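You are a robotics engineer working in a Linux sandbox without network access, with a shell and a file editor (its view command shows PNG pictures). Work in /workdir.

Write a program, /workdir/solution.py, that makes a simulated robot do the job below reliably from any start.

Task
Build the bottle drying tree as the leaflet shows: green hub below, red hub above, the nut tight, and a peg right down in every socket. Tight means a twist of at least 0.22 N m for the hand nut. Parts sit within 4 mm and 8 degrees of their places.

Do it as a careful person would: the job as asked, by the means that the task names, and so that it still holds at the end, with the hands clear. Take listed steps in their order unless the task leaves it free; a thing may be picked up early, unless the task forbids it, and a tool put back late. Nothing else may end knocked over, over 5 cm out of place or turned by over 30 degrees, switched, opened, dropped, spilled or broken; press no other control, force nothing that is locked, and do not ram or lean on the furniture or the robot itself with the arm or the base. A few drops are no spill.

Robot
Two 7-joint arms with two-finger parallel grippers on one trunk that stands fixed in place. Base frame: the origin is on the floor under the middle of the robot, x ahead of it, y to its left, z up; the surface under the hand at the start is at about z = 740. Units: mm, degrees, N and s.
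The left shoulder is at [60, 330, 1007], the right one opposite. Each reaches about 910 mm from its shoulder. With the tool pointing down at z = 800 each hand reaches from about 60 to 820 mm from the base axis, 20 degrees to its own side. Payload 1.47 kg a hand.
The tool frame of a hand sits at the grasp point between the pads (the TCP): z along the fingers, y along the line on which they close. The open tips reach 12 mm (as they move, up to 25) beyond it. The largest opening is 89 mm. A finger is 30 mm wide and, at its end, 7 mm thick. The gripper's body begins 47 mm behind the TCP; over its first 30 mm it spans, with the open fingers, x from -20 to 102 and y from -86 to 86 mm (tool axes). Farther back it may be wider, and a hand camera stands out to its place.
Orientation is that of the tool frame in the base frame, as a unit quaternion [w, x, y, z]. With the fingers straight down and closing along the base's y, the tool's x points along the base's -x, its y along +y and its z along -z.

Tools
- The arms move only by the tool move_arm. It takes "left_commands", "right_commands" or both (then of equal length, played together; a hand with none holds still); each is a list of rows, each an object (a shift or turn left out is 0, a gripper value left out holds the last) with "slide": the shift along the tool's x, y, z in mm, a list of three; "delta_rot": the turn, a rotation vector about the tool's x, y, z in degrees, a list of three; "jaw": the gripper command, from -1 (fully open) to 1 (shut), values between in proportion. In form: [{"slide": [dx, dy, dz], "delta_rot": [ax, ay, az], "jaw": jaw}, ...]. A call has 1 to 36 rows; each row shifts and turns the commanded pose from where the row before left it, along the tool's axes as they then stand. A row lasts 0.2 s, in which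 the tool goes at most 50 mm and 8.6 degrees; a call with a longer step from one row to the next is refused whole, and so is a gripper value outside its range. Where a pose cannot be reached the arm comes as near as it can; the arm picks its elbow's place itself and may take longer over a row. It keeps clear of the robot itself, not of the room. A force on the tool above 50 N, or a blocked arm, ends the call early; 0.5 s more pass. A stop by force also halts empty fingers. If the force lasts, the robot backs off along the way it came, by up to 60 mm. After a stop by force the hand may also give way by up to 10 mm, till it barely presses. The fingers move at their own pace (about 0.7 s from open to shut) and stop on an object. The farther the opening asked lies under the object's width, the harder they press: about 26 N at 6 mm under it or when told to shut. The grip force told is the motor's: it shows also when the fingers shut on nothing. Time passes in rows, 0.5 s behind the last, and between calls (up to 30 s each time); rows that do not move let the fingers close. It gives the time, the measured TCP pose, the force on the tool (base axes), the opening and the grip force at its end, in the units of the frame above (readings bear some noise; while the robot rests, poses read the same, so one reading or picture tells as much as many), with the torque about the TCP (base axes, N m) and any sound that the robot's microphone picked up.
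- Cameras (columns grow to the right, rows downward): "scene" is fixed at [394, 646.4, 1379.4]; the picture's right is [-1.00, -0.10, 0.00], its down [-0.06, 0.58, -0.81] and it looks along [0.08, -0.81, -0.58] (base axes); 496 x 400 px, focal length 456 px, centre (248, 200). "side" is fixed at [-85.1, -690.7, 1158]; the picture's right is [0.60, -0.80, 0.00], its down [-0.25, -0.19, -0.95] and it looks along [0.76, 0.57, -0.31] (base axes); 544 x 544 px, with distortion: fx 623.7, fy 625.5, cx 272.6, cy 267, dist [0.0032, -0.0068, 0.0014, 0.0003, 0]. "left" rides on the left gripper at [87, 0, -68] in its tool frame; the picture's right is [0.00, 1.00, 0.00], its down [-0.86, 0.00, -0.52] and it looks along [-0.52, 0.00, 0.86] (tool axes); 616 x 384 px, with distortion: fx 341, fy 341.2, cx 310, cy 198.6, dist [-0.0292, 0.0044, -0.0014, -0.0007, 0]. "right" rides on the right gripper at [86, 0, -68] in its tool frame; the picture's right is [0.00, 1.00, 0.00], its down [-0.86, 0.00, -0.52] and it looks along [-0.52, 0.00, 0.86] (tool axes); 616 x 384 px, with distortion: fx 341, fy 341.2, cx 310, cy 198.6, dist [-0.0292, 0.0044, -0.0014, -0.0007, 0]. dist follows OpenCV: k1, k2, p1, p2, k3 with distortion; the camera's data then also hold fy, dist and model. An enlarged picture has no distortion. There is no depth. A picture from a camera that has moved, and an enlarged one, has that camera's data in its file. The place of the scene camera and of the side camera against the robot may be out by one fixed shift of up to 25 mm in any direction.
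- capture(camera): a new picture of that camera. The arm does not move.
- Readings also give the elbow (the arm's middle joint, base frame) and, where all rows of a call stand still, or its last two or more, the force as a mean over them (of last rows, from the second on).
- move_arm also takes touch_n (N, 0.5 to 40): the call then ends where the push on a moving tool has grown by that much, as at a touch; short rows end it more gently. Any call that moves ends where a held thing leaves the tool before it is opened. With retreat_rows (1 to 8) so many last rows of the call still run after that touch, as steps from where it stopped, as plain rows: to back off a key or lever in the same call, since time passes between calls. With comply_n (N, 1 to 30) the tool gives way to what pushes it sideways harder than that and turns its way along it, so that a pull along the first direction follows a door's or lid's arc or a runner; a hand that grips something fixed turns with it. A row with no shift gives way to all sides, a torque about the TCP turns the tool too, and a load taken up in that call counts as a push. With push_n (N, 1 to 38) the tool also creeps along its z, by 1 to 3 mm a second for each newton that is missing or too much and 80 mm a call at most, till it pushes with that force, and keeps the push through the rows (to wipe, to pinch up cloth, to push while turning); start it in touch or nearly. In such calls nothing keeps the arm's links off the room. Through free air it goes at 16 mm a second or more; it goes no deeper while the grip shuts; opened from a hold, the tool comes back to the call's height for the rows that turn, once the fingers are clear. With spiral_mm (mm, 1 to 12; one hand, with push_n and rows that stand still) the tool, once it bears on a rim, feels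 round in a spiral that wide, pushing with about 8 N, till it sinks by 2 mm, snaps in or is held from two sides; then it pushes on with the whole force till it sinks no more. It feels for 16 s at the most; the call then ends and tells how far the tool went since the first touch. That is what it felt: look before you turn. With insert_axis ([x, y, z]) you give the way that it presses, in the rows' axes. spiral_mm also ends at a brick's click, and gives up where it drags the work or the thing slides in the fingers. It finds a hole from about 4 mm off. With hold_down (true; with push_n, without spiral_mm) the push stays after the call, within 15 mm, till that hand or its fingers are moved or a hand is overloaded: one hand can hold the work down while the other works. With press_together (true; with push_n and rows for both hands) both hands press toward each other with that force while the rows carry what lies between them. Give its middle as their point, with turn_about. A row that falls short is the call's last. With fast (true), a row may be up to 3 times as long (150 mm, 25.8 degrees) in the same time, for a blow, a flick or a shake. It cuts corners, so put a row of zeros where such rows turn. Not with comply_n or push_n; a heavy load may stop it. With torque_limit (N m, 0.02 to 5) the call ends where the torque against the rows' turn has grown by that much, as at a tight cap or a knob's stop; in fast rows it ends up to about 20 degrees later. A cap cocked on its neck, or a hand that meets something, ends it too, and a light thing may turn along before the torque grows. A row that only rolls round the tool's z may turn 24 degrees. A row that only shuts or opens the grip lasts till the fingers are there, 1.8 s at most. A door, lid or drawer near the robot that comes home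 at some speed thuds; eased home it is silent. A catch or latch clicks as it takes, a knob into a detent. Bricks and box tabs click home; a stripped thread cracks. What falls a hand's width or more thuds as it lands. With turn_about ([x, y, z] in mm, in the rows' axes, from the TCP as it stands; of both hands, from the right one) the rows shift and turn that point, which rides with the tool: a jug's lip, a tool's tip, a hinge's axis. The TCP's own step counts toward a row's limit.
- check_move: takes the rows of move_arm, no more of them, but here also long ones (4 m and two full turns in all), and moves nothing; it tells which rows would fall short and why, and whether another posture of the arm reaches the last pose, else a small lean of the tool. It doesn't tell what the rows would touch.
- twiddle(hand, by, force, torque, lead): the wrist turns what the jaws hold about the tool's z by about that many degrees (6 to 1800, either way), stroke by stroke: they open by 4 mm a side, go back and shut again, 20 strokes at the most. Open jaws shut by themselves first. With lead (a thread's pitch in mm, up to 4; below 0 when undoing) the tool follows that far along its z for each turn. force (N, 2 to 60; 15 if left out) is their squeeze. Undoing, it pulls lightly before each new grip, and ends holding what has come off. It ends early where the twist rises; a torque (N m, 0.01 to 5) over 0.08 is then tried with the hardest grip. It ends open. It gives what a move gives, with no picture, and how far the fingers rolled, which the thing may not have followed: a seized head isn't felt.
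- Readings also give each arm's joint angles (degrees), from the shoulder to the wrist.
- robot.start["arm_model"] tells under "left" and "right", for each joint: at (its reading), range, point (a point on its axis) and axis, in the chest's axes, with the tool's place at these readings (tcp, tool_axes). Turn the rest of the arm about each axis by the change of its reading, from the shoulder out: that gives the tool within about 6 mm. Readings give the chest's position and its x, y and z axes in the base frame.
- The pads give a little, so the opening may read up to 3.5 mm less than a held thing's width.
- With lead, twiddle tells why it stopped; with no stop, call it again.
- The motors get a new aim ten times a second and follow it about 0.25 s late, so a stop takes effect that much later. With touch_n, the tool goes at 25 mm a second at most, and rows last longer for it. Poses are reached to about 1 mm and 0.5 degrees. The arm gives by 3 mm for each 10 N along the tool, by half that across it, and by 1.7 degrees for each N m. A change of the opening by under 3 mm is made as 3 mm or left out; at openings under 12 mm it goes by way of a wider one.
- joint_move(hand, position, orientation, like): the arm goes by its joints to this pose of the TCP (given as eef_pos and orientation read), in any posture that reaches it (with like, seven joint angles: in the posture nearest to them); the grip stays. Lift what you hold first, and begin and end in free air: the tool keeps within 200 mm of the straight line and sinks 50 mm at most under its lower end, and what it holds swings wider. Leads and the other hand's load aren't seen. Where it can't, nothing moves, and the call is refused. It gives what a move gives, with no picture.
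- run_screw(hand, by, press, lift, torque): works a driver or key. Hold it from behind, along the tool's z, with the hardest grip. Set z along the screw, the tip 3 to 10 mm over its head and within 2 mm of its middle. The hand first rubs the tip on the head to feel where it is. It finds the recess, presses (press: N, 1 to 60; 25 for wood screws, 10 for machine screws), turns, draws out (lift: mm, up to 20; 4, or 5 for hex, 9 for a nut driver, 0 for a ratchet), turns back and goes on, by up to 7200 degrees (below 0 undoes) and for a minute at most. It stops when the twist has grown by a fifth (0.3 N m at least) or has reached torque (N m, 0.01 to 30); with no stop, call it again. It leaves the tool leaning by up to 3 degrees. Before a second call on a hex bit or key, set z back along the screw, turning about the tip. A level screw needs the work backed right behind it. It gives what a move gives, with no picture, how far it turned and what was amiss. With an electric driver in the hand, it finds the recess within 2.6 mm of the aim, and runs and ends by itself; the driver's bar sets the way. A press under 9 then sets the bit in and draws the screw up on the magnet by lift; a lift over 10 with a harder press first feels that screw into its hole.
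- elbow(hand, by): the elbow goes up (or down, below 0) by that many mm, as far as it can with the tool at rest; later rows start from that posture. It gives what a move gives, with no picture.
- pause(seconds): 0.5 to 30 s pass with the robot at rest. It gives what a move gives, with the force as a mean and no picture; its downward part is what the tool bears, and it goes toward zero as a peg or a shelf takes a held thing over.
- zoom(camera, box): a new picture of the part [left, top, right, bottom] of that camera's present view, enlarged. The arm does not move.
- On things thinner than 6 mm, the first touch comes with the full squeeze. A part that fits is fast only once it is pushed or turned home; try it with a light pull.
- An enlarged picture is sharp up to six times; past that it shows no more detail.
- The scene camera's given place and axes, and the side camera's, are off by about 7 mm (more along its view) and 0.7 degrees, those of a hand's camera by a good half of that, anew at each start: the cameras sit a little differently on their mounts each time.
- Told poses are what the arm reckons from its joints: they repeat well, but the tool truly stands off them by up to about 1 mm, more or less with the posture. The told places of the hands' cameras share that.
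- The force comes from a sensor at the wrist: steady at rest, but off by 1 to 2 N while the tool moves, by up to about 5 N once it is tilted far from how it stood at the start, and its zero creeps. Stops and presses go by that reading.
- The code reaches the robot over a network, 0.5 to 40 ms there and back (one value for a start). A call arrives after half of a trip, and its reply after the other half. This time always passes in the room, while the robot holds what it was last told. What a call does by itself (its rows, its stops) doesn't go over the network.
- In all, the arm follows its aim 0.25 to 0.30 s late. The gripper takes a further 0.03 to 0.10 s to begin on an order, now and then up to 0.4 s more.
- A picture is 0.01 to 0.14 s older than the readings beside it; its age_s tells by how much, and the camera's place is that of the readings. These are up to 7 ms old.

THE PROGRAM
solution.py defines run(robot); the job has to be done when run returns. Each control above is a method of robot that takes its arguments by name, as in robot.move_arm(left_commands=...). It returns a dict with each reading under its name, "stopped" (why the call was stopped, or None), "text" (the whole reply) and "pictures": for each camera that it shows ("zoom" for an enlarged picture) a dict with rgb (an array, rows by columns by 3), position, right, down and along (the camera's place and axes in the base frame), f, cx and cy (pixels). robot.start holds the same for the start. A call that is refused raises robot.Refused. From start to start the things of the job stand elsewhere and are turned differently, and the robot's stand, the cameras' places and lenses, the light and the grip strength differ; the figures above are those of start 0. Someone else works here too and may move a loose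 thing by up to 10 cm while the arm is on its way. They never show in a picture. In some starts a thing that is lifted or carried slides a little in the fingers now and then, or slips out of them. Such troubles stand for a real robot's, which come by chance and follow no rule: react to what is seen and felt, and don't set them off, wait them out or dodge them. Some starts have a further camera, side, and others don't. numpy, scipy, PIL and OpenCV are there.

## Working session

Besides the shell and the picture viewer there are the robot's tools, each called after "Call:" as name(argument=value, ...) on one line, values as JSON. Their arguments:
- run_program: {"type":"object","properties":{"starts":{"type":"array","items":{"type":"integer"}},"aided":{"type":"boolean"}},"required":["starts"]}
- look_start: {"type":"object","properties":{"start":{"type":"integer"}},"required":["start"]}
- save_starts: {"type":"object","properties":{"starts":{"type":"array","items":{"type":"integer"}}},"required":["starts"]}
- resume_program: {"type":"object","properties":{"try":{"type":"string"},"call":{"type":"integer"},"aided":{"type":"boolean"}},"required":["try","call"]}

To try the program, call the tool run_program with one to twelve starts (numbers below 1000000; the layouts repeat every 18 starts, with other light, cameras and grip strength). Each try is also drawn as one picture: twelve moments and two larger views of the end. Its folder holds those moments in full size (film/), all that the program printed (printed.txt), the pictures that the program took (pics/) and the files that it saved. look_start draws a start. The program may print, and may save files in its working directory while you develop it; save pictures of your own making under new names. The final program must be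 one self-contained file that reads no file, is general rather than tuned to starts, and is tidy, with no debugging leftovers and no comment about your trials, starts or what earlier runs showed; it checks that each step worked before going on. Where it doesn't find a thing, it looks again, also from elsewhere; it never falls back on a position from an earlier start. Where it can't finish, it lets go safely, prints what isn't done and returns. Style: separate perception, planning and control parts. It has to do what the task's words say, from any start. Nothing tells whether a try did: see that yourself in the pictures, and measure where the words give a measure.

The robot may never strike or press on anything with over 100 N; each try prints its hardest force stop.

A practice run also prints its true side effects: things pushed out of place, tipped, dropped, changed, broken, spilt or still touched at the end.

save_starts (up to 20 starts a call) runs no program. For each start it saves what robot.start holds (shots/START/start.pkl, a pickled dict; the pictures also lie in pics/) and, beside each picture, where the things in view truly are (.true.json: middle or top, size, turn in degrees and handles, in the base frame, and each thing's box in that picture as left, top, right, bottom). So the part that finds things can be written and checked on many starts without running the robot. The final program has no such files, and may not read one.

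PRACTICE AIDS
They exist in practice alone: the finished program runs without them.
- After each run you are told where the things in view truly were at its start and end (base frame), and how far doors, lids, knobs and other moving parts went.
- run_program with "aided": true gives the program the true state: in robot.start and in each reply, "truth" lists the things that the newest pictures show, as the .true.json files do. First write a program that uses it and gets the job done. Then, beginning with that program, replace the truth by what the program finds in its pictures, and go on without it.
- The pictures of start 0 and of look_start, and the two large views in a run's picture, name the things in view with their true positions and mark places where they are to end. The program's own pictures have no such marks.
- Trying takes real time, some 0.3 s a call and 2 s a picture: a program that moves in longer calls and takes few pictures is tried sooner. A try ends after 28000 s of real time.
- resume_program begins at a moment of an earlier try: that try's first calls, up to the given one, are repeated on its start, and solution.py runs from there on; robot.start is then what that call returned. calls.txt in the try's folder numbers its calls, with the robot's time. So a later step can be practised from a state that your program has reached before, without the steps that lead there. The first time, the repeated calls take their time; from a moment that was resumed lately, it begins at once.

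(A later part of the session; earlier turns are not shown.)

```bash
cd /workdir && wc -l src/*.py && cat src/00_head.py src/10_parts.py
```

```text
  205 src/00_head.py
  203 src/10_parts.py
  202 src/20_fit.py
  117 src/30_find.py
   70 src/35_bench.py
  194 src/40_plan.py
  100 src/45_errands.py
  167 src/50_control.py
   94 src/55_crew.py
  163 src/60_scout.py
  145 src/70_hands.py
  148 src/80_task.py
 1808 total
"""Builds the bottle drying tree: green hub, spacer, red hub, hand nut, then the eight pegs.

Units are mm, degrees and N. Poses are 4 x 4 matrices, in the base frame unless named otherwise.
"""
import itertools
import math
from contextlib import suppress
from dataclasses import dataclass, field

import cv2
import numpy as np
from scipy.optimize import least_squares, linear_sum_assignment
from scipy.spatial.transform import Rotation

# ======================================================================================
# Geometry
# ======================================================================================

X, Y, Z = np.eye(3)


def unit(v):
    v = np.asarray(v, float)
    return v / np.maximum(np.linalg.norm(v, axis=-1, keepdims=True), 1e-12)


def length(v):
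    return np.linalg.norm(v, axis=-1)


def frame(axes=np.eye(3), origin=(0, 0, 0)):
    """Pose(s) from rotation matrices and origins."""
    axes, origin = np.asarray(axes, float), np.asarray(origin, float)
    pose = np.zeros(np.broadcast_shapes(axes.shape[:-2], origin.shape[:-1]) + (4, 4))
    pose[..., :3, :3], pose[..., :3, 3], pose[..., 3, 3] = axes, origin, 1
    return pose


def shift(v):
    return frame(origin=v)


def turn(vector):
    """Pose(s) that turn by rotation vectors."""
    return frame(Rotation.from_rotvec(np.asarray(vector, float), degrees=True).as_matrix())


def spin(axis, angle):
    return turn(np.multiply.outer(angle, axis))


def turn_of(pose):
    return Rotation.from_matrix(pose[..., :3, :3]).as_rotvec(degrees=True)


def nudge(six):
    """Pose(s) from shifts and rotation vectors."""
    return shift(six[..., :3]) @ turn(six[..., 3:])


def inverse(pose):
    back = np.swapaxes(pose[..., :3, :3], -1, -2)
    return frame(back, -(back @ pose[..., :3, 3, None])[..., 0])


def rotate(pose, vectors):
    return np.asarray(vectors, float) @ np.swapaxes(pose[..., :3, :3], -1, -2)


def place(pose, points):
    origin = pose[..., :3, 3]
    return rotate(pose, points) + (origin if np.ndim(points) == 1 else origin[..., None, :])


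def frame_along(axis, origin=(0, 0, 0)):
    """A pose whose z is the axis and whose y is level."""
    z = unit(axis)
    y = unit(np.cross(Z, z)) if abs(z[2]) < 0.9999 else unit(np.cross(z, X))
    return frame(np.array([np.cross(y, z), y, z]).T, origin)


def upright(x, y, z, yaw=0.0):
    return shift([x, y, z]) @ spin(Z, yaw)


def yaw_of(pose):
    return math.degrees(math.atan2(pose[1, 0], pose[0, 0]))


def angle_between(a, b):
    return np.degrees(np.arccos(np.clip(np.sum(unit(a) * unit(b), -1), -1, 1)))


def wrap(angle, period=360.0):
    return (angle + period / 2) % period - period / 2


def grid(*values):
    """All combinations of the values, one flat array for each argument."""
    return [g.ravel() for g in np.meshgrid(*values, indexing="ij")]


def circle(radius, z=0.0, count=48):
    a = np.linspace(0, 2 * np.pi, count, endpoint=False)
    return np.c_[radius * np.cos(a), radius * np.sin(a), np.full(count, z)]


class Rod:
    """A solid cylinder along the z of its pose."""

    def __init__(self, radius, low, high, pose=np.eye(4)):
        self.radius, self.low, self.high, self.pose = radius, low, high, pose

    def hides(self, points, eye, grow):
        back = inverse(self.pose)
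        p = place(back, points)
        d = place(back, eye) - p + 1e-9
        a, b = np.sum(d[:, :2] ** 2, 1), np.sum(p[:, :2] * d[:, :2], 1)
        root = b * b - a * (np.sum(p[:, :2] ** 2, 1) - (self.radius + grow) ** 2)
        half = np.sqrt(np.maximum(root, 0))
        ends = (np.array([[self.low - grow], [self.high + grow]]) - p[:, 2]) / d[:, 2]
        enter = np.maximum(np.maximum((-b - half) / a, ends.min(0)), 0)
        leave = np.minimum(np.minimum((-b + half) / a, ends.max(0)), 1)
        return (root > 0) & (enter < leave)

    def sides(self, eye, count):
        """Points and directions of the two lines that bound the rod as seen from the eye."""
        e = place(inverse(self.pose), eye)
        spread = math.acos(min(1.0, self.radius / max(length(e[:2]), 1e-6)))
        a, z = grid(math.atan2(e[1], e[0]) + np.array([-spread, spread]),
                    np.linspace(self.low + 1, self.high - 1, count))
        points = np.c_[self.radius * np.cos(a), self.radius * np.sin(a), z]
        return place(self.pose, points), np.tile(self.pose[:3, 2], (len(a), 1))


class Box:
    """A solid box between two corners."""

    def __init__(self, low, high):
        self.low, self.high = np.minimum(low, high) * 1.0, np.maximum(low, high) * 1.0

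    def hides(self, points, eye, grow):
        d = eye - points + 1e-9
        a, b = (self.low - grow - points) / d, (self.high + grow - points) / d
        return np.maximum(np.minimum(a, b).max(1), 0) < np.minimum(np.maximum(a, b).min(1), 1)

    def corners(self):
        return np.transpose(grid(*np.transpose([self.low, self.high])))


class Shape:
    """The edges that a thing shows in a picture, and the solids that hide edges.

    A rounded edge is given by the core of its rounding, with a bulge from there to its surface.
    """

    def __init__(self):
        self.points, self.directions, self.bulges = np.zeros((3, 0, 3))
        self.solids, self.outlined = [], []

    def edge(self, points, directions, bulges=0.0):
        self.points = np.vstack([self.points, points])
        self.bulges = np.vstack([self.bulges, np.broadcast_to(bulges, points.shape)])
        self.directions = np.vstack([self.directions, unit(np.broadcast_to(directions, points.shape))])

    def line(self, a, b, count):
        self.edge(np.linspace(a, b, count + 2)[1:-1], np.subtract(b, a))

    def curve(self, points, bulges=0.0):
        self.edge(points, np.roll(points, -1, 0) - np.roll(points, 1, 0), bulges)

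    def ring(self, radius, z, count=48, pose=np.eye(4)):
        self.curve(place(pose, circle(radius, z, count)))

    def rectangle(self, half_x, half_y, z, count):
        corners = [(half_x, half_y, z), (-half_x, half_y, z), (-half_x, -half_y, z), (half_x, -half_y, z)]
        for i in range(4):
            self.line(corners[i - 1], corners[i], count)

    def rod(self, radius, low, high, count=16, pose=np.eye(4)):
        self.solids.append(Rod(radius, low, high, pose))
        if count:
            self.outlined.append((self.solids[-1], count))

    def box(self, half_x, half_y, low, high, upright_count, top_count):
        self.solids.append(Box([-half_x, -half_y, low], [half_x, half_y, high]))
        self.rectangle(half_x, half_y, high, top_count)
        for x, y in zip(*grid([-half_x, half_x], [-half_y, half_y])):
            self.line((x, y, low), (x, y, high), upright_count)

    def outline(self, eye):
        """Points and directions of all edges, for an eye given in the shape's own frame."""
        across, radii = unit(np.cross(self.directions, eye - self.points)), length(self.bulges)[:, None]
        reach = np.sum(across * self.bulges, 1, keepdims=True)
        points = self.points + self.bulges + across * (np.clip(math.sqrt(2) * reach, -radii, radii) - reach)
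        pieces = [(points, self.directions)] + [rod.sides(eye, n) for rod, n in self.outlined]
        return np.vstack([p for p, _ in pieces]), np.vstack([d for _, d in pieces])

    def hides(self, points, eye, grow):
        hidden = np.zeros(len(points), bool)
        for solid in self.solids:
            hidden |= solid.hides(points, eye, grow)
        return hidden


# ======================================================================================
# The parts and the hand. A part's frame sits in the middle of its underside, z up.
# ======================================================================================

TABLE_Z = 740.0
COLLAR_Z, SHOULDER_Z, STUD_Z = 34.0, 192.5, 207.0
HUB_HEIGHT, SPACER_HEIGHT, NUT_HEIGHT, PEG_LENGTH = 60.0, 40.0, 23.0, 120.0
HALF_BORE, HALF_POST, THREAD_PITCH = 6.35, 5.85, 1.25
SOCKET_DEPTH, HOLE_DEPTH = 27.0, 25.0
BLOCK_HOLES = [shift([x, y, 5.0]) for x, y in zip(*grid([-25.0, 25.0], [-40.0, 40.0]))]
SEAT_Z = {"green hub": COLLAR_Z, "spacer": COLLAR_Z + HUB_HEIGHT,
          "red hub": COLLAR_Z + HUB_HEIGHT + SPACER_HEIGHT, "nut": COLLAR_Z + 2 * HUB_HEIGHT + SPACER_HEIGHT}


@dataclass(eq=False)
class Kind:
    """What is known of a kind of part.

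    balls (x, y, z, radius) stand for it in collision checks; period is the least turn that leaves it
    looking the same; patch is the colour, radius and height of the patch that it makes seen from above.
    """
    name: str
    shape: Shape
    balls: np.ndarray
    period: float = 360.0
    width: float = 0.0
    height: float = 0.0
    patch: tuple = ()
    mouths: list = field(default_factory=list)


def balls_at(centres, radius):
    return np.c_[np.atleast_2d(centres), np.full(len(np.atleast_2d(centres)), radius)]


def column(radius, low, high, count, pose=np.eye(4)):
    return balls_at(place(pose, np.outer(np.linspace(low, high, count), Z)), radius)


def make_hub(colour, first_socket):
    mouths = [spin(Z, first_socket + 90 * i) @ shift([37.5, 0, 34.5]) @ spin(Y, 42.0) for i in range(4)]
    shape, balls = Shape(), [column(16, 8, 52, 4)]
    shape.rod(16, 0, HUB_HEIGHT)
    shape.ring(16, HUB_HEIGHT)
    shape.ring(16, 0)
    shape.rectangle(HALF_BORE, HALF_BORE, HUB_HEIGHT, 8)
    for mouth in mouths:
        shape.rod(9.75, -30, 0, 10, mouth)
        shape.rod(9.75, -36, -29, 0, mouth)
        shape.ring(9.75, 0, 24, mouth)
        shape.ring(7.5, 0, 20, mouth)
        balls += [column(10, -22, -8, 3, mouth), balls_at(place(mouth, circle(7.5, -2.5, 6)), 3.5)]
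    return Kind(f"{colour} hub", shape, np.vstack(balls), 90, 32.0, HUB_HEIGHT, (colour, 32, 30), mouths)


def make_spacer():
    shape = Shape()
    shape.rod(15, 0, SPACER_HEIGHT, 20)
    shape.ring(15, 0)
    shape.ring(15, SPACER_HEIGHT)
    shape.rectangle(HALF_BORE, HALF_BORE, SPACER_HEIGHT, 10)
    return Kind("spacer", shape, column(15.5, 8, 32, 3), 90, 30.0, SPACER_HEIGHT, ("white", 17, 20))


def make_nut():
    shape = Shape()
    lobes = 17.18 + 1.37 * np.cos(6 * np.linspace(0, 2 * np.pi, 96, endpoint=False))
    for z, outward in ((6.33, -1), (19.03, 1)):
        shape.curve(circle(lobes, z, 96), 1.33 * unit(circle(1, outward, 96)))
    shape.ring(13, 20.36, 24)
    shape.rod(16.9, 5.3, 20.06, 0)
    shape.rod(12.7, 0, 22.5, 0)
    for i in range(6):
        shape.rod(4.5, 5.5, 19.86, 0, spin(Z, 60 * i) @ shift([15.2, 0, 0]))
    return Kind("nut", shape, balls_at(circle(8, 12, 6), 12), 60, 39.0, NUT_HEIGHT, ("black", 18, 14))


def make_peg():
    shape = Shape()
    shape.rod(5.6, 3.3, PEG_LENGTH - 3.3, 40)
    for end, inward in ((0, 3.3), (PEG_LENGTH, -3.3)):
        shape.ring(3.9, end, 24)
        shape.ring(5.6, end + inward, 24)
    return Kind("peg", shape, column(6, 5, PEG_LENGTH - 5, 12), 360, 11.2, PEG_LENGTH)


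def make_block():
    shape = Shape()
    shape.box(45, 60, 0, 30, 6, 24)
    shape.rectangle(45, 60, 0, 12)
    for hole in BLOCK_HOLES:
        shape.ring(6.7, HOLE_DEPTH, 12, hole)
    centres = np.transpose(grid(np.linspace(-32, 32, 4), np.linspace(-47, 47, 5), [16]))
    return Kind("block", shape, balls_at(centres, 18), 180, 90.0, 30.0, ("wood", 56, 20))


def make_post():
    """Its frame is on the shoulder between the square shank and the threaded stud."""
    shape, stud = Shape(), STUD_Z - SHOULDER_Z
    shape.box(HALF_POST, HALF_POST, COLLAR_Z - SHOULDER_Z, 0, 70, 8)
    shape.rod(4, 0, stud - 2, 8)
    shape.ring(3, stud, 16)
    return Kind("post", shape, np.vstack([column(8.5, -14, -4, 2), column(4.5, 3.5, stud - 4, 2)]), 90, 12.0)


def make_dish():
    shape = Shape()
    shape.ring(104.3, 30.2, 120)
    shape.ring(100.3, 28.4, 120)
    shape.ring(54, 8.3, 60)
    shape.ring(54, 18.9, 60)
    shape.rod(54, 8.3, 18.9, 0)
    balls = [balls_at(circle(100, 24, 44), 8), balls_at(circle(42, 10, 12), 14), column(20, 16, 16, 1),
             column(8.5, 40, 170, 18)]
    return Kind("dish", shape, np.vstack(balls), 90, 210.0, STUD_Z, ("grey", 102, 26))


LEAFLET_WIDTH, LEAFLET_TOP = 420.0, np.array([139.0, 0, 265.0])


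def make_leaflet():
    """Its frame is in the middle of its foot edge; it leans back along x."""
    across, up = grid(np.linspace(-0.5, 0.5, 15), np.linspace(0, 1, 12))
    sheet = np.outer(across, LEAFLET_WIDTH * Y) + np.outer(up, LEAFLET_TOP)
    shape, corner = Shape(), LEAFLET_WIDTH / 2 * Y
    shape.line(-corner + 2 * Z, corner + 2 * Z, 40)
    for side in (-corner, corner):
        shape.line(side, side + LEAFLET_TOP, 30)
    return Kind("leaflet", shape, balls_at(sheet + [10, 0, -7], 25))


GREEN_HUB, RED_HUB = make_hub("green", 45), make_hub("red", 0)
SPACER, NUT, PEG, BLOCK = make_spacer(), make_nut(), make_peg(), make_block()
DISH, POST, LEAFLET = make_dish(), make_post(), make_leaflet()
COMES_WITH = {DISH: [(POST, shift(SHOULDER_Z * Z))], BLOCK: [(PEG, hole) for hole in BLOCK_HOLES]}


class Thing:
    """A part, and where it is believed to be: in the base frame, or riding on a holder.

    One that is astray may lie any way up, somewhere round that place.
    """

    def __init__(self, kind, local, holder=None):
        self.kind, self.local, self.holder, self.astray = kind, local, holder, False

    @property
    def pose(self):
        return self.local if self.holder is None else self.holder.pose @ self.local

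    def put(self, pose, holder=None):
        self.local, self.holder = (pose if holder is None else inverse(holder.pose) @ pose), holder

    def balls(self, pose=None):
        return np.c_[place(self.pose if pose is None else pose, self.kind.balls[:, :3]), self.kind.balls[:, 3]]


class Seat(Thing):
    """Where a part is to go. It comes in along the seat's z, and is in free air from depth mm above it."""

    def __init__(self, kind, local, holder, depth):
        super().__init__(kind, local, holder)
        self.depth = depth

    def height_of(self, part):
        return (inverse(self.pose) @ part.pose)[2, 3]

    def tool_for(self, part, height):
        """The tool pose that puts a held part so high over the seat."""
        return self.pose @ shift(height * Z) @ inverse(part.local)


FULL_OPENING = 89.0
FINGERS_DOWN = frame(np.diag([-1.0, 1.0, -1.0]))


def tip_reach(opening):
    """How far the finger tips stand out beyond the TCP."""
    return math.sqrt(53 ** 2 - (opening / 2 - 10) ** 2) - 28


def finger_boxes(opening):
    """Pad, back and knuckle of the finger on the tool's +y side."""
    gap, tip = opening / 2, tip_reach(opening)
    return [Box([-15, gap, tip - 41], [15, gap + 7, tip]), Box([-8.5, gap, tip - 41], [8.5, gap + 14, tip - 10]),
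            Box([-14, gap + 1, -47], [14, gap + 17, tip - 38])]


def hand_boxes(opening):
    """The hand's +y half; all but the finger are padded."""
    body = [([-7, opening / 2, -90], [7, 57 + 0.34 * opening, tip_reach(opening) - 52]),
            ([-23, 0, -80], [32, 52, -47]), ([-38, 0, -185], [38, 56, -80]), ([-57, 0, -120], [-33, 17, -84]),
            ([74, 0, -101], [110, 14, -66]), ([35, 0, -130], [85, 6, -88])]
    return finger_boxes(opening) + [Box(np.subtract(low, 2), np.add(high, 2)) for low, high in body]


def fingers_shape(opening):
    shape = Shape()
    for box in finger_boxes(opening):
        shape.solids += [box, Box(box.low * [1, -1, 1], box.high * [1, -1, 1])]
    return shape
```

```bash
cd /workdir && cat src/20_fit.py src/30_find.py
```

```text
# ======================================================================================
# Perception: pictures, and fitting the edges of a shape to them
# ======================================================================================


class View:
    """A picture without lens distortion, and the pose of its camera."""

    def __init__(self, picture, correction=np.eye(4)):
        self.f, self.centre = float(picture["f"]), np.array([picture["cx"], picture["cy"]], float)
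        self.rgb = np.asarray(picture["rgb"], np.uint8)
        self.size = np.array(self.rgb.shape[1::-1])
        if picture.get("dist") is not None:
            ideal = np.array([[self.f, 0, self.centre[0]], [0, self.f, self.centre[1]], [0, 0, 1]])
            lens = ideal.copy()
            lens[1, 1] = picture.get("fy", self.f)
            maps = cv2.initUndistortRectifyMap(lens, np.asarray(picture["dist"], float), None, ideal,
                                               tuple(self.size.tolist()), cv2.CV_32FC1)
            self.rgb = cv2.remap(self.rgb, *maps, cv2.INTER_LINEAR, borderMode=cv2.BORDER_REPLICATE)
        axes = np.array([picture["right"], picture["down"], picture["along"]]).T
        self.told = frame(Rotation.from_matrix(axes).as_matrix(), picture["position"])
        self.pose = self.told @ correction
        self.blockers = []

    def project(self, points, pose=None):
        """Pixels and depths of points; pose stands in for the camera's own."""
        local = place(inverse(self.pose if pose is None else pose), points)
        depth = np.maximum(local[..., 2], 1.0)
        return self.f * local[..., :2] / depth[..., None] + self.centre, depth

    def contains(self, pixels, margin=0.0):
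        return np.all((pixels >= margin) & (pixels <= self.size - 1 - margin), -1)

    def at_depth(self, pixel, depth):
        return place(self.pose, np.r_[(pixel - self.centre) / self.f, 1.0] * depth)

    def on_level(self, pixel, z):
        """Where the ray through the pixel meets the level z."""
        drop = self.at_depth(pixel, 1.0)[2] - self.pose[2, 3]
        return self.at_depth(pixel, (z - self.pose[2, 3]) / min(drop, -1e-3))

    def blocked(self, points, grow):
        """Which points lie behind one of the blockers, these grown by so many mm."""
        hidden = np.zeros(len(points), bool)
        for shape, pose in self.blockers:
            hidden |= shape.hides(place(inverse(pose), points), place(inverse(pose), self.pose[:3, 3]), grow)
        return hidden

    def edges_of(self, shape, pose, margin=0.5):
        """The shape's edge points in sight, margin mm inside the picture: points, pixels, normals, px per mm."""
        eye = place(inverse(pose), self.pose[:3, 3])
        points, directions = shape.outline(eye)
        pixels, depth = self.project(place(pose, points))
        along = self.project(place(pose, points + 0.1 * directions))[0] - pixels
        scale = self.f / np.median(depth)
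        seen = self.contains(pixels, margin * scale) & ~shape.hides(points, eye, -0.05)
        seen &= length(along) > 0.012 * self.f / depth
        seen &= ~self.blocked(place(pose, points), 0.8)
        normals = unit(along[:, ::-1] * [1, -1])
        return points[seen], pixels[seen], normals[seen], scale

    def edge_candidates(self, pixels, normals, reach, scale):
        """Offsets (px) and contrasts of the colour edges along each normal, out to reach px on either side."""
        step = max(0.5, reach / 24)
        blur = max(0.8, 0.7 * step, 0.13 * scale)
        image = cv2.GaussianBlur(self.rgb.astype(np.float32), (0, 0), blur)
        offsets = np.arange(-math.ceil(reach / step) - 2, math.ceil(reach / step) + 3) * step
        spots = pixels[:, None] + offsets[None, :, None] * normals[:, None]
        sideways = 2 * blur * (normals[:, ::-1] * [1, -1])[:, None]
        colours = np.mean([cv2.remap(image, (spots + k * sideways).astype(np.float32), None, cv2.INTER_CUBIC,
                                     borderMode=cv2.BORDER_REPLICATE) for k in range(-2, 3)], 0)
        change = length(colours[:, 2:] - colours[:, :-2]) / (2 * step) * max(1.0, 0.85 * blur)
        contrast = change / (length(colours).mean(1, keepdims=True) + 40)
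        before, here, after = contrast[:, :-2], contrast[:, 1:-1], contrast[:, 2:]
        peak = (here > before) & (here >= after) & (here > FAINT_EDGE) & (here > 0.2 * here.max(1, keepdims=True))
        between = 0.5 * (before - after) / np.minimum(before - 2 * here + after, -1e-9)
        return offsets[2:-2] + np.clip(between, -1, 1) * step, peak * here


FAINT_EDGE, CLEAR_EDGE = 0.008, 0.02
GOOD_SUPPORT, SURE_SUPPORT = 0.6, 0.85


def clarity(contrast):
    return contrast ** 2 / (contrast ** 2 + CLEAR_EDGE ** 2)


def support_of(views, shape, pose):
    """The share of the shape's edges that the views bear out."""
    found = []
    for view in views:
        _, pixels, normals, scale = view.edges_of(shape, pose)
        if len(pixels) >= 12:
            tolerance = max(1.0, 0.3 * scale)
            places, contrasts = view.edge_candidates(pixels, normals, 4 * tolerance, scale)
            on_edge = (contrasts * (np.abs(places) < tolerance)).max(1)
            found += list(on_edge > np.minimum(0.9 * contrasts.max(1), CLEAR_EDGE))
    return np.mean(found) if found else 0.0


class Guess:
    """A pose, and how far it may be off along and about the axes of a pivot (a pose in the thing's frame).

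    A change is six such amounts.
    """

    def __init__(self, pose, span, pivot=np.eye(4)):
        self.pose, self.span, self.pivot = pose, np.asarray(span, float), pivot

    def after(self, change):
        return self.pose @ self.pivot @ nudge(change) @ inverse(self.pivot)

    def slopes(self, view, points, change):
        """The pixels of the thing's points, and how they move with each of the six amounts."""
        pixels = view.project(place(self.after(change + 0.01 * np.eye(7, 6)), points))[0]
        return pixels[6], (pixels[:6] - pixels[6]) / 0.01

    def shifted_to(self, view, point, pixel, change):
        """The change, with the likeliest shift added that brings the thing's point to that pixel."""
        now, slopes = self.slopes(view, point, change)
        gain = self.span[:3, None] ** 2 * slopes[:3]
        return change + np.r_[gain @ np.linalg.solve(slopes[:3].T @ gain + 9 * np.eye(2), pixel - now), 0, 0, 0]


def fit_shape(views, shape, guess, change, reach):
    """Goes on from the change, which may be reach mm off, until the shape's edges lie on those in the views."""
    firmness = (2 / guess.span) ** 2

    def clues(view, reach):
        points, pixels, normals, scale = view.edges_of(shape, guess.after(change))
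        if len(points) < 12:
            return None
        window, slopes = max(reach * scale, 3.0), np.sum(guess.slopes(view, points, change)[1] * normals, 2).T
        return (slopes, window) + view.edge_candidates(pixels, normals, window, scale)

    reaches = [reach, reach]
    while reaches[-1] > 0.6:
        reaches.append(reaches[-1] / 2)
    for reach in reaches:
        evidence, start = list(filter(None, (clues(view, reach) for view in views))), change
        for narrowing in (0.8, 0.6, 0.45, 0.35, 0.3, 0.3):
            stiffness, pull = np.diag(firmness), -change * firmness
            for slopes, window, places, contrasts in evidence:
                gaps, width = places - (slopes @ (change - start))[:, None], narrowing * window
                belief = clarity(contrasts) * np.exp(-0.5 * (gaps / width) ** 2)
                best = np.arange(len(gaps)), belief.argmax(1)
                weighted = slopes.T * belief[best] / (3 * width) ** 2
                stiffness, pull = stiffness + weighted @ slopes, pull + weighted @ gaps[best]
            change = change + np.linalg.solve(stiffness, pull)
    return change


def slide_outlines(view, shape, poses, reach, grain):
    """Slides the outline at each pose over the picture, up to reach mm in steps of grain mm.

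    Gives each pose's best score, and the slide (px) that leads to it.
    """
    outlines = [view.edges_of(shape, pose, -reach) for pose in poses]
    shrink = min(1.0, 1 / (grain * outlines[0][3]))
    image = cv2.resize(view.rgb.astype(np.float32), None, fx=shrink, fy=shrink, interpolation=cv2.INTER_AREA)
    image = cv2.GaussianBlur(image, (0, 0), 0.7)
    across, down = (cv2.Sobel(image, cv2.CV_32F, *order) / 8 for order in ((1, 0), (0, 1)))
    change = np.array([length(math.cos(a) * across + math.sin(a) * down) for a in np.arange(12) * np.pi / 12])
    strongest = change.max(0) + 1e-6
    evidence = (change / strongest) ** 8 * clarity(strongest / (length(image) + 40))
    steps = math.ceil(reach * outlines[0][3] * shrink)
    pad = 2 * steps + 2
    evidence = np.pad(evidence, ((0, 0), (pad, pad), (pad, pad)), constant_values=0.2)
    windows = np.lib.stride_tricks.sliding_window_view(evidence, (2 * steps + 1,) * 2, (1, 2))
    scores, slides = np.zeros(len(poses)), np.zeros((len(poses), 2))
    for i, (_, pixels, normals, _) in enumerate(outlines):
        if len(pixels) >= 12:
            corner = np.rint((pixels + 0.5) * shrink - 0.5).astype(int) + pad - steps
            corner = np.clip(corner, 0, np.array(windows.shape[2:0:-1]) - 1)
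            slant = np.rint(np.arctan2(normals[:, 1], normals[:, 0]) * 12 / np.pi).astype(int) % 12
            total = windows[slant, corner[:, 1], corner[:, 0]].mean(0)
            scores[i], slides[i] = total.max(), np.unravel_index(total.argmax(), total.shape)[::-1]
    return scores, (slides - steps) / shrink


def locate(views, shape, guess, grain=1.0):
    """The pose within the guess's span that the views bear out best, and its support."""
    view, middle, random = views[0], shape.points.mean(0), np.random.default_rng(0)

    def fitted(change):
        change = fit_shape(views, shape, guess, change, 2.5 * grain)
        return support_of(views, shape, guess.after(change)) - 0.02 * np.sum((change / guess.span) ** 2), change

    support, best = fitted(np.zeros(6))
    for share in (1, 0.3, 1, 0.3):
        if support > SURE_SUPPORT:
            break
        centre = best * (share < 1)
        pixel = guess.slopes(view, middle, centre)[0]
        changes = [guess.shifted_to(view, middle, pixel, centre + share * guess.span * random.uniform(-1, 1, 6))
                   for _ in range(80)]
        scores, slides = slide_outlines(view, shape, guess.after(np.array(changes)), share * guess.span[:3].max(), grain)
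        fits = [fitted(guess.shifted_to(view, middle, pixel + slides[i], changes[i])) for i in np.argsort(-scores)[:3]]
        support, best = max(fits + [(support, best)], key=lambda fit: fit[0])
    return guess.after(best), support


# ======================================================================================
# Perception: finding things by their colour, and telling how they stand
# ======================================================================================

CELL = 4.0
FIELD = np.stack(np.meshgrid(np.arange(150, 1300, CELL), np.arange(-900, 900, CELL), indexing="ij"), -1)


def sort_colours(rgb):
    """Masks of the colours that matter. They are judged against the table's, which cancels light and cast."""
    colour = cv2.GaussianBlur(rgb.astype(np.float32), (0, 0), 1.0) + 6
    green = colour[..., 1]
    red, blue = np.log(colour[..., 0] / green), np.log(colour[..., 2] / green)
    yellowest = blue <= np.percentile(blue, 25)
    red, blue = red - np.median(red[yellowest]), blue - np.median(blue[yellowest])
    table = ((np.abs(red) < 0.1) & (blue < 0.2)).astype(np.float32)
    light = np.log(green * (cv2.blur(table, (121, 121)) + 0.01)
                   / (cv2.blur(green * table, (121, 121)) + 0.01 * np.median(green[yellowest])))
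    grey = (blue > 0.28) & (np.abs(red + 0.16) < 0.2)
    return {"table": table, "green": red < -0.4, "red": red > 0.5, "grey": grey, "white": grey & (light > -0.3),
            "black": grey & (light < -0.55), "wood": (red > 0.05) & (red < 0.3) & (blue > 0.05) & (blue < 0.33)}


def offsets_within(radius):
    steps = np.arange(-(radius // CELL), radius // CELL + 1) * CELL
    return np.stack(np.meshgrid(steps, steps, indexing="ij"), -1)


def share_under(layer, stencil):
    return cv2.filter2D(layer, -1, (stencil / stencil.sum()).astype(np.float32), borderType=cv2.BORDER_CONSTANT)


class Chart:
    """A wide view, sorted by colour and laid out over the table as if seen from above."""

    def __init__(self, view):
        self.view, self.masks = view, sort_colours(view.rgb)

    def layer(self, colour, height=0.0):
        """Which cells of FIELD show the colour at that height over the table, and which are in sight."""
        points = np.dstack([FIELD, np.full(FIELD.shape[:2], TABLE_Z + height)])
        pixels = self.view.project(points)[0]
        seen = self.view.contains(pixels, 2)
        seen[seen] = ~self.view.blocked(points[seen], 3.0)
        shown = cv2.remap(self.masks[colour].astype(np.float32), pixels.astype(np.float32), None, cv2.INTER_LINEAR)
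        return shown * seen, seen.astype(np.float32)

    def spots(self, kind):
        """Places where a patch of the kind's colour and size lies on the table, the likeliest first."""
        colour, radius, height = kind.patch
        (shown, seen), table = self.layer(colour, height), self.layer("table", height)[0]
        away = length(offsets_within(radius + 32))
        inside, around = away <= radius, (away > radius + 10) & (away <= radius + 32)
        in_sight = share_under(seen, around) + 1e-3
        score = share_under(shown, inside) + share_under(0.4 * (table - seen) - shown, around) / in_sight
        score *= (share_under(seen, inside) > 0.9) & (in_sight > 0.6)
        found = []
        while score.max() > 0.35 and len(found) < 3:
            best = FIELD[np.unravel_index(score.argmax(), score.shape)]
            near = length(FIELD - best) < 2 * radius
            found.append(np.r_[FIELD[near & (score > score.max() - 0.05)].mean(0), TABLE_Z])
            score[near] = 0
        return found


def merged_layer(charts, colour):
    shown, seen = np.sum([chart.layer(colour) for chart in charts], 0)
    return shown / np.maximum(seen, 1)


def table_outline(charts):
    """Corners of the smallest convex patch that holds all that was seen of the table."""
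    bare = cv2.morphologyEx((merged_layer(charts, "table") > 0.45).astype(np.uint8), cv2.MORPH_OPEN, np.ones((11, 11)))
    return cv2.convexHull(FIELD[bare > 0].astype(np.float32))


def wall_behind(outline):
    """The upright plane (normal, offset) through the table's far edge."""
    toward_robot = rotate(spin(Z, wrap(cv2.minAreaRect(outline)[2], 90)), -X)
    return toward_robot, (outline[:, 0] @ toward_robot[:2]).min()


def find_leaflet(charts):
    """The leaflet's pose, from the long straight edge where white meets the table; None if it does not show."""
    white, table = merged_layer(charts, "white"), merged_layer(charts, "table")
    offsets, best_score, guess = offsets_within(LEAFLET_WIDTH / 2 + 70), 0.2, None
    for yaw in np.arange(-60, 60, 2.0):
        back, across = np.moveaxis(offsets @ spin(Z, yaw)[:2, :2], -1, 0)
        inside = (np.abs(back - 10) < 10) & (np.abs(across) < LEAFLET_WIDTH / 2)
        before = (np.abs(back + 10) < 10) & (np.abs(across) < LEAFLET_WIDTH / 2)
        score = share_under(white, inside) * share_under(table, before)
        for side in (-1, 1):
            beside = (np.abs(back - 20) < 20) & (np.abs(side * across - LEAFLET_WIDTH / 2 - 30) < 30)
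            score *= np.clip(2 * share_under(table, beside), 0.5, 1)
        if score.max() > best_score:
            best_score, (x, y) = score.max(), FIELD[np.unravel_index(score.argmax(), score.shape)]
            guess = Guess(upright(x, y, TABLE_Z, yaw), [16, 40, 4, 0.2, 0.2, 4])
    return guess and guess.after(fit_shape([chart.view for chart in charts], LEAFLET.shape, guess, np.zeros(6), 15))


def solve_mount(sightings):
    """How a camera sits off its told place, from sightings (told camera pose, hub in the camera's frame).

    Gives the correction, and by how much (mm) the sightings still disagree.
    """
    told, seen = np.swapaxes(sightings, 0, 1)
    seen, first = seen @ shift(40 * Z), told[0] @ seen[0]

    def misfit(values):
        misses = inverse(upright(*values[6:]) @ shift(40 * Z)) @ told @ nudge(values[:6]) @ seen
        return np.r_[misses[:, :3, 3].ravel() / 0.4, turn_of(misses).ravel() / 0.3,
                     values[:6] / [4, 4, 4, 0.5, 0.5, 0.5], (values[8] - TABLE_Z) / 0.5]

    solution = least_squares(misfit, np.r_[np.zeros(6), first[:3, 3], yaw_of(first)], loss="soft_l1", f_scale=2.0)
    return nudge(solution.x[:6]), 0.4 * np.abs(solution.fun[:3 * len(told)]).max()
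```

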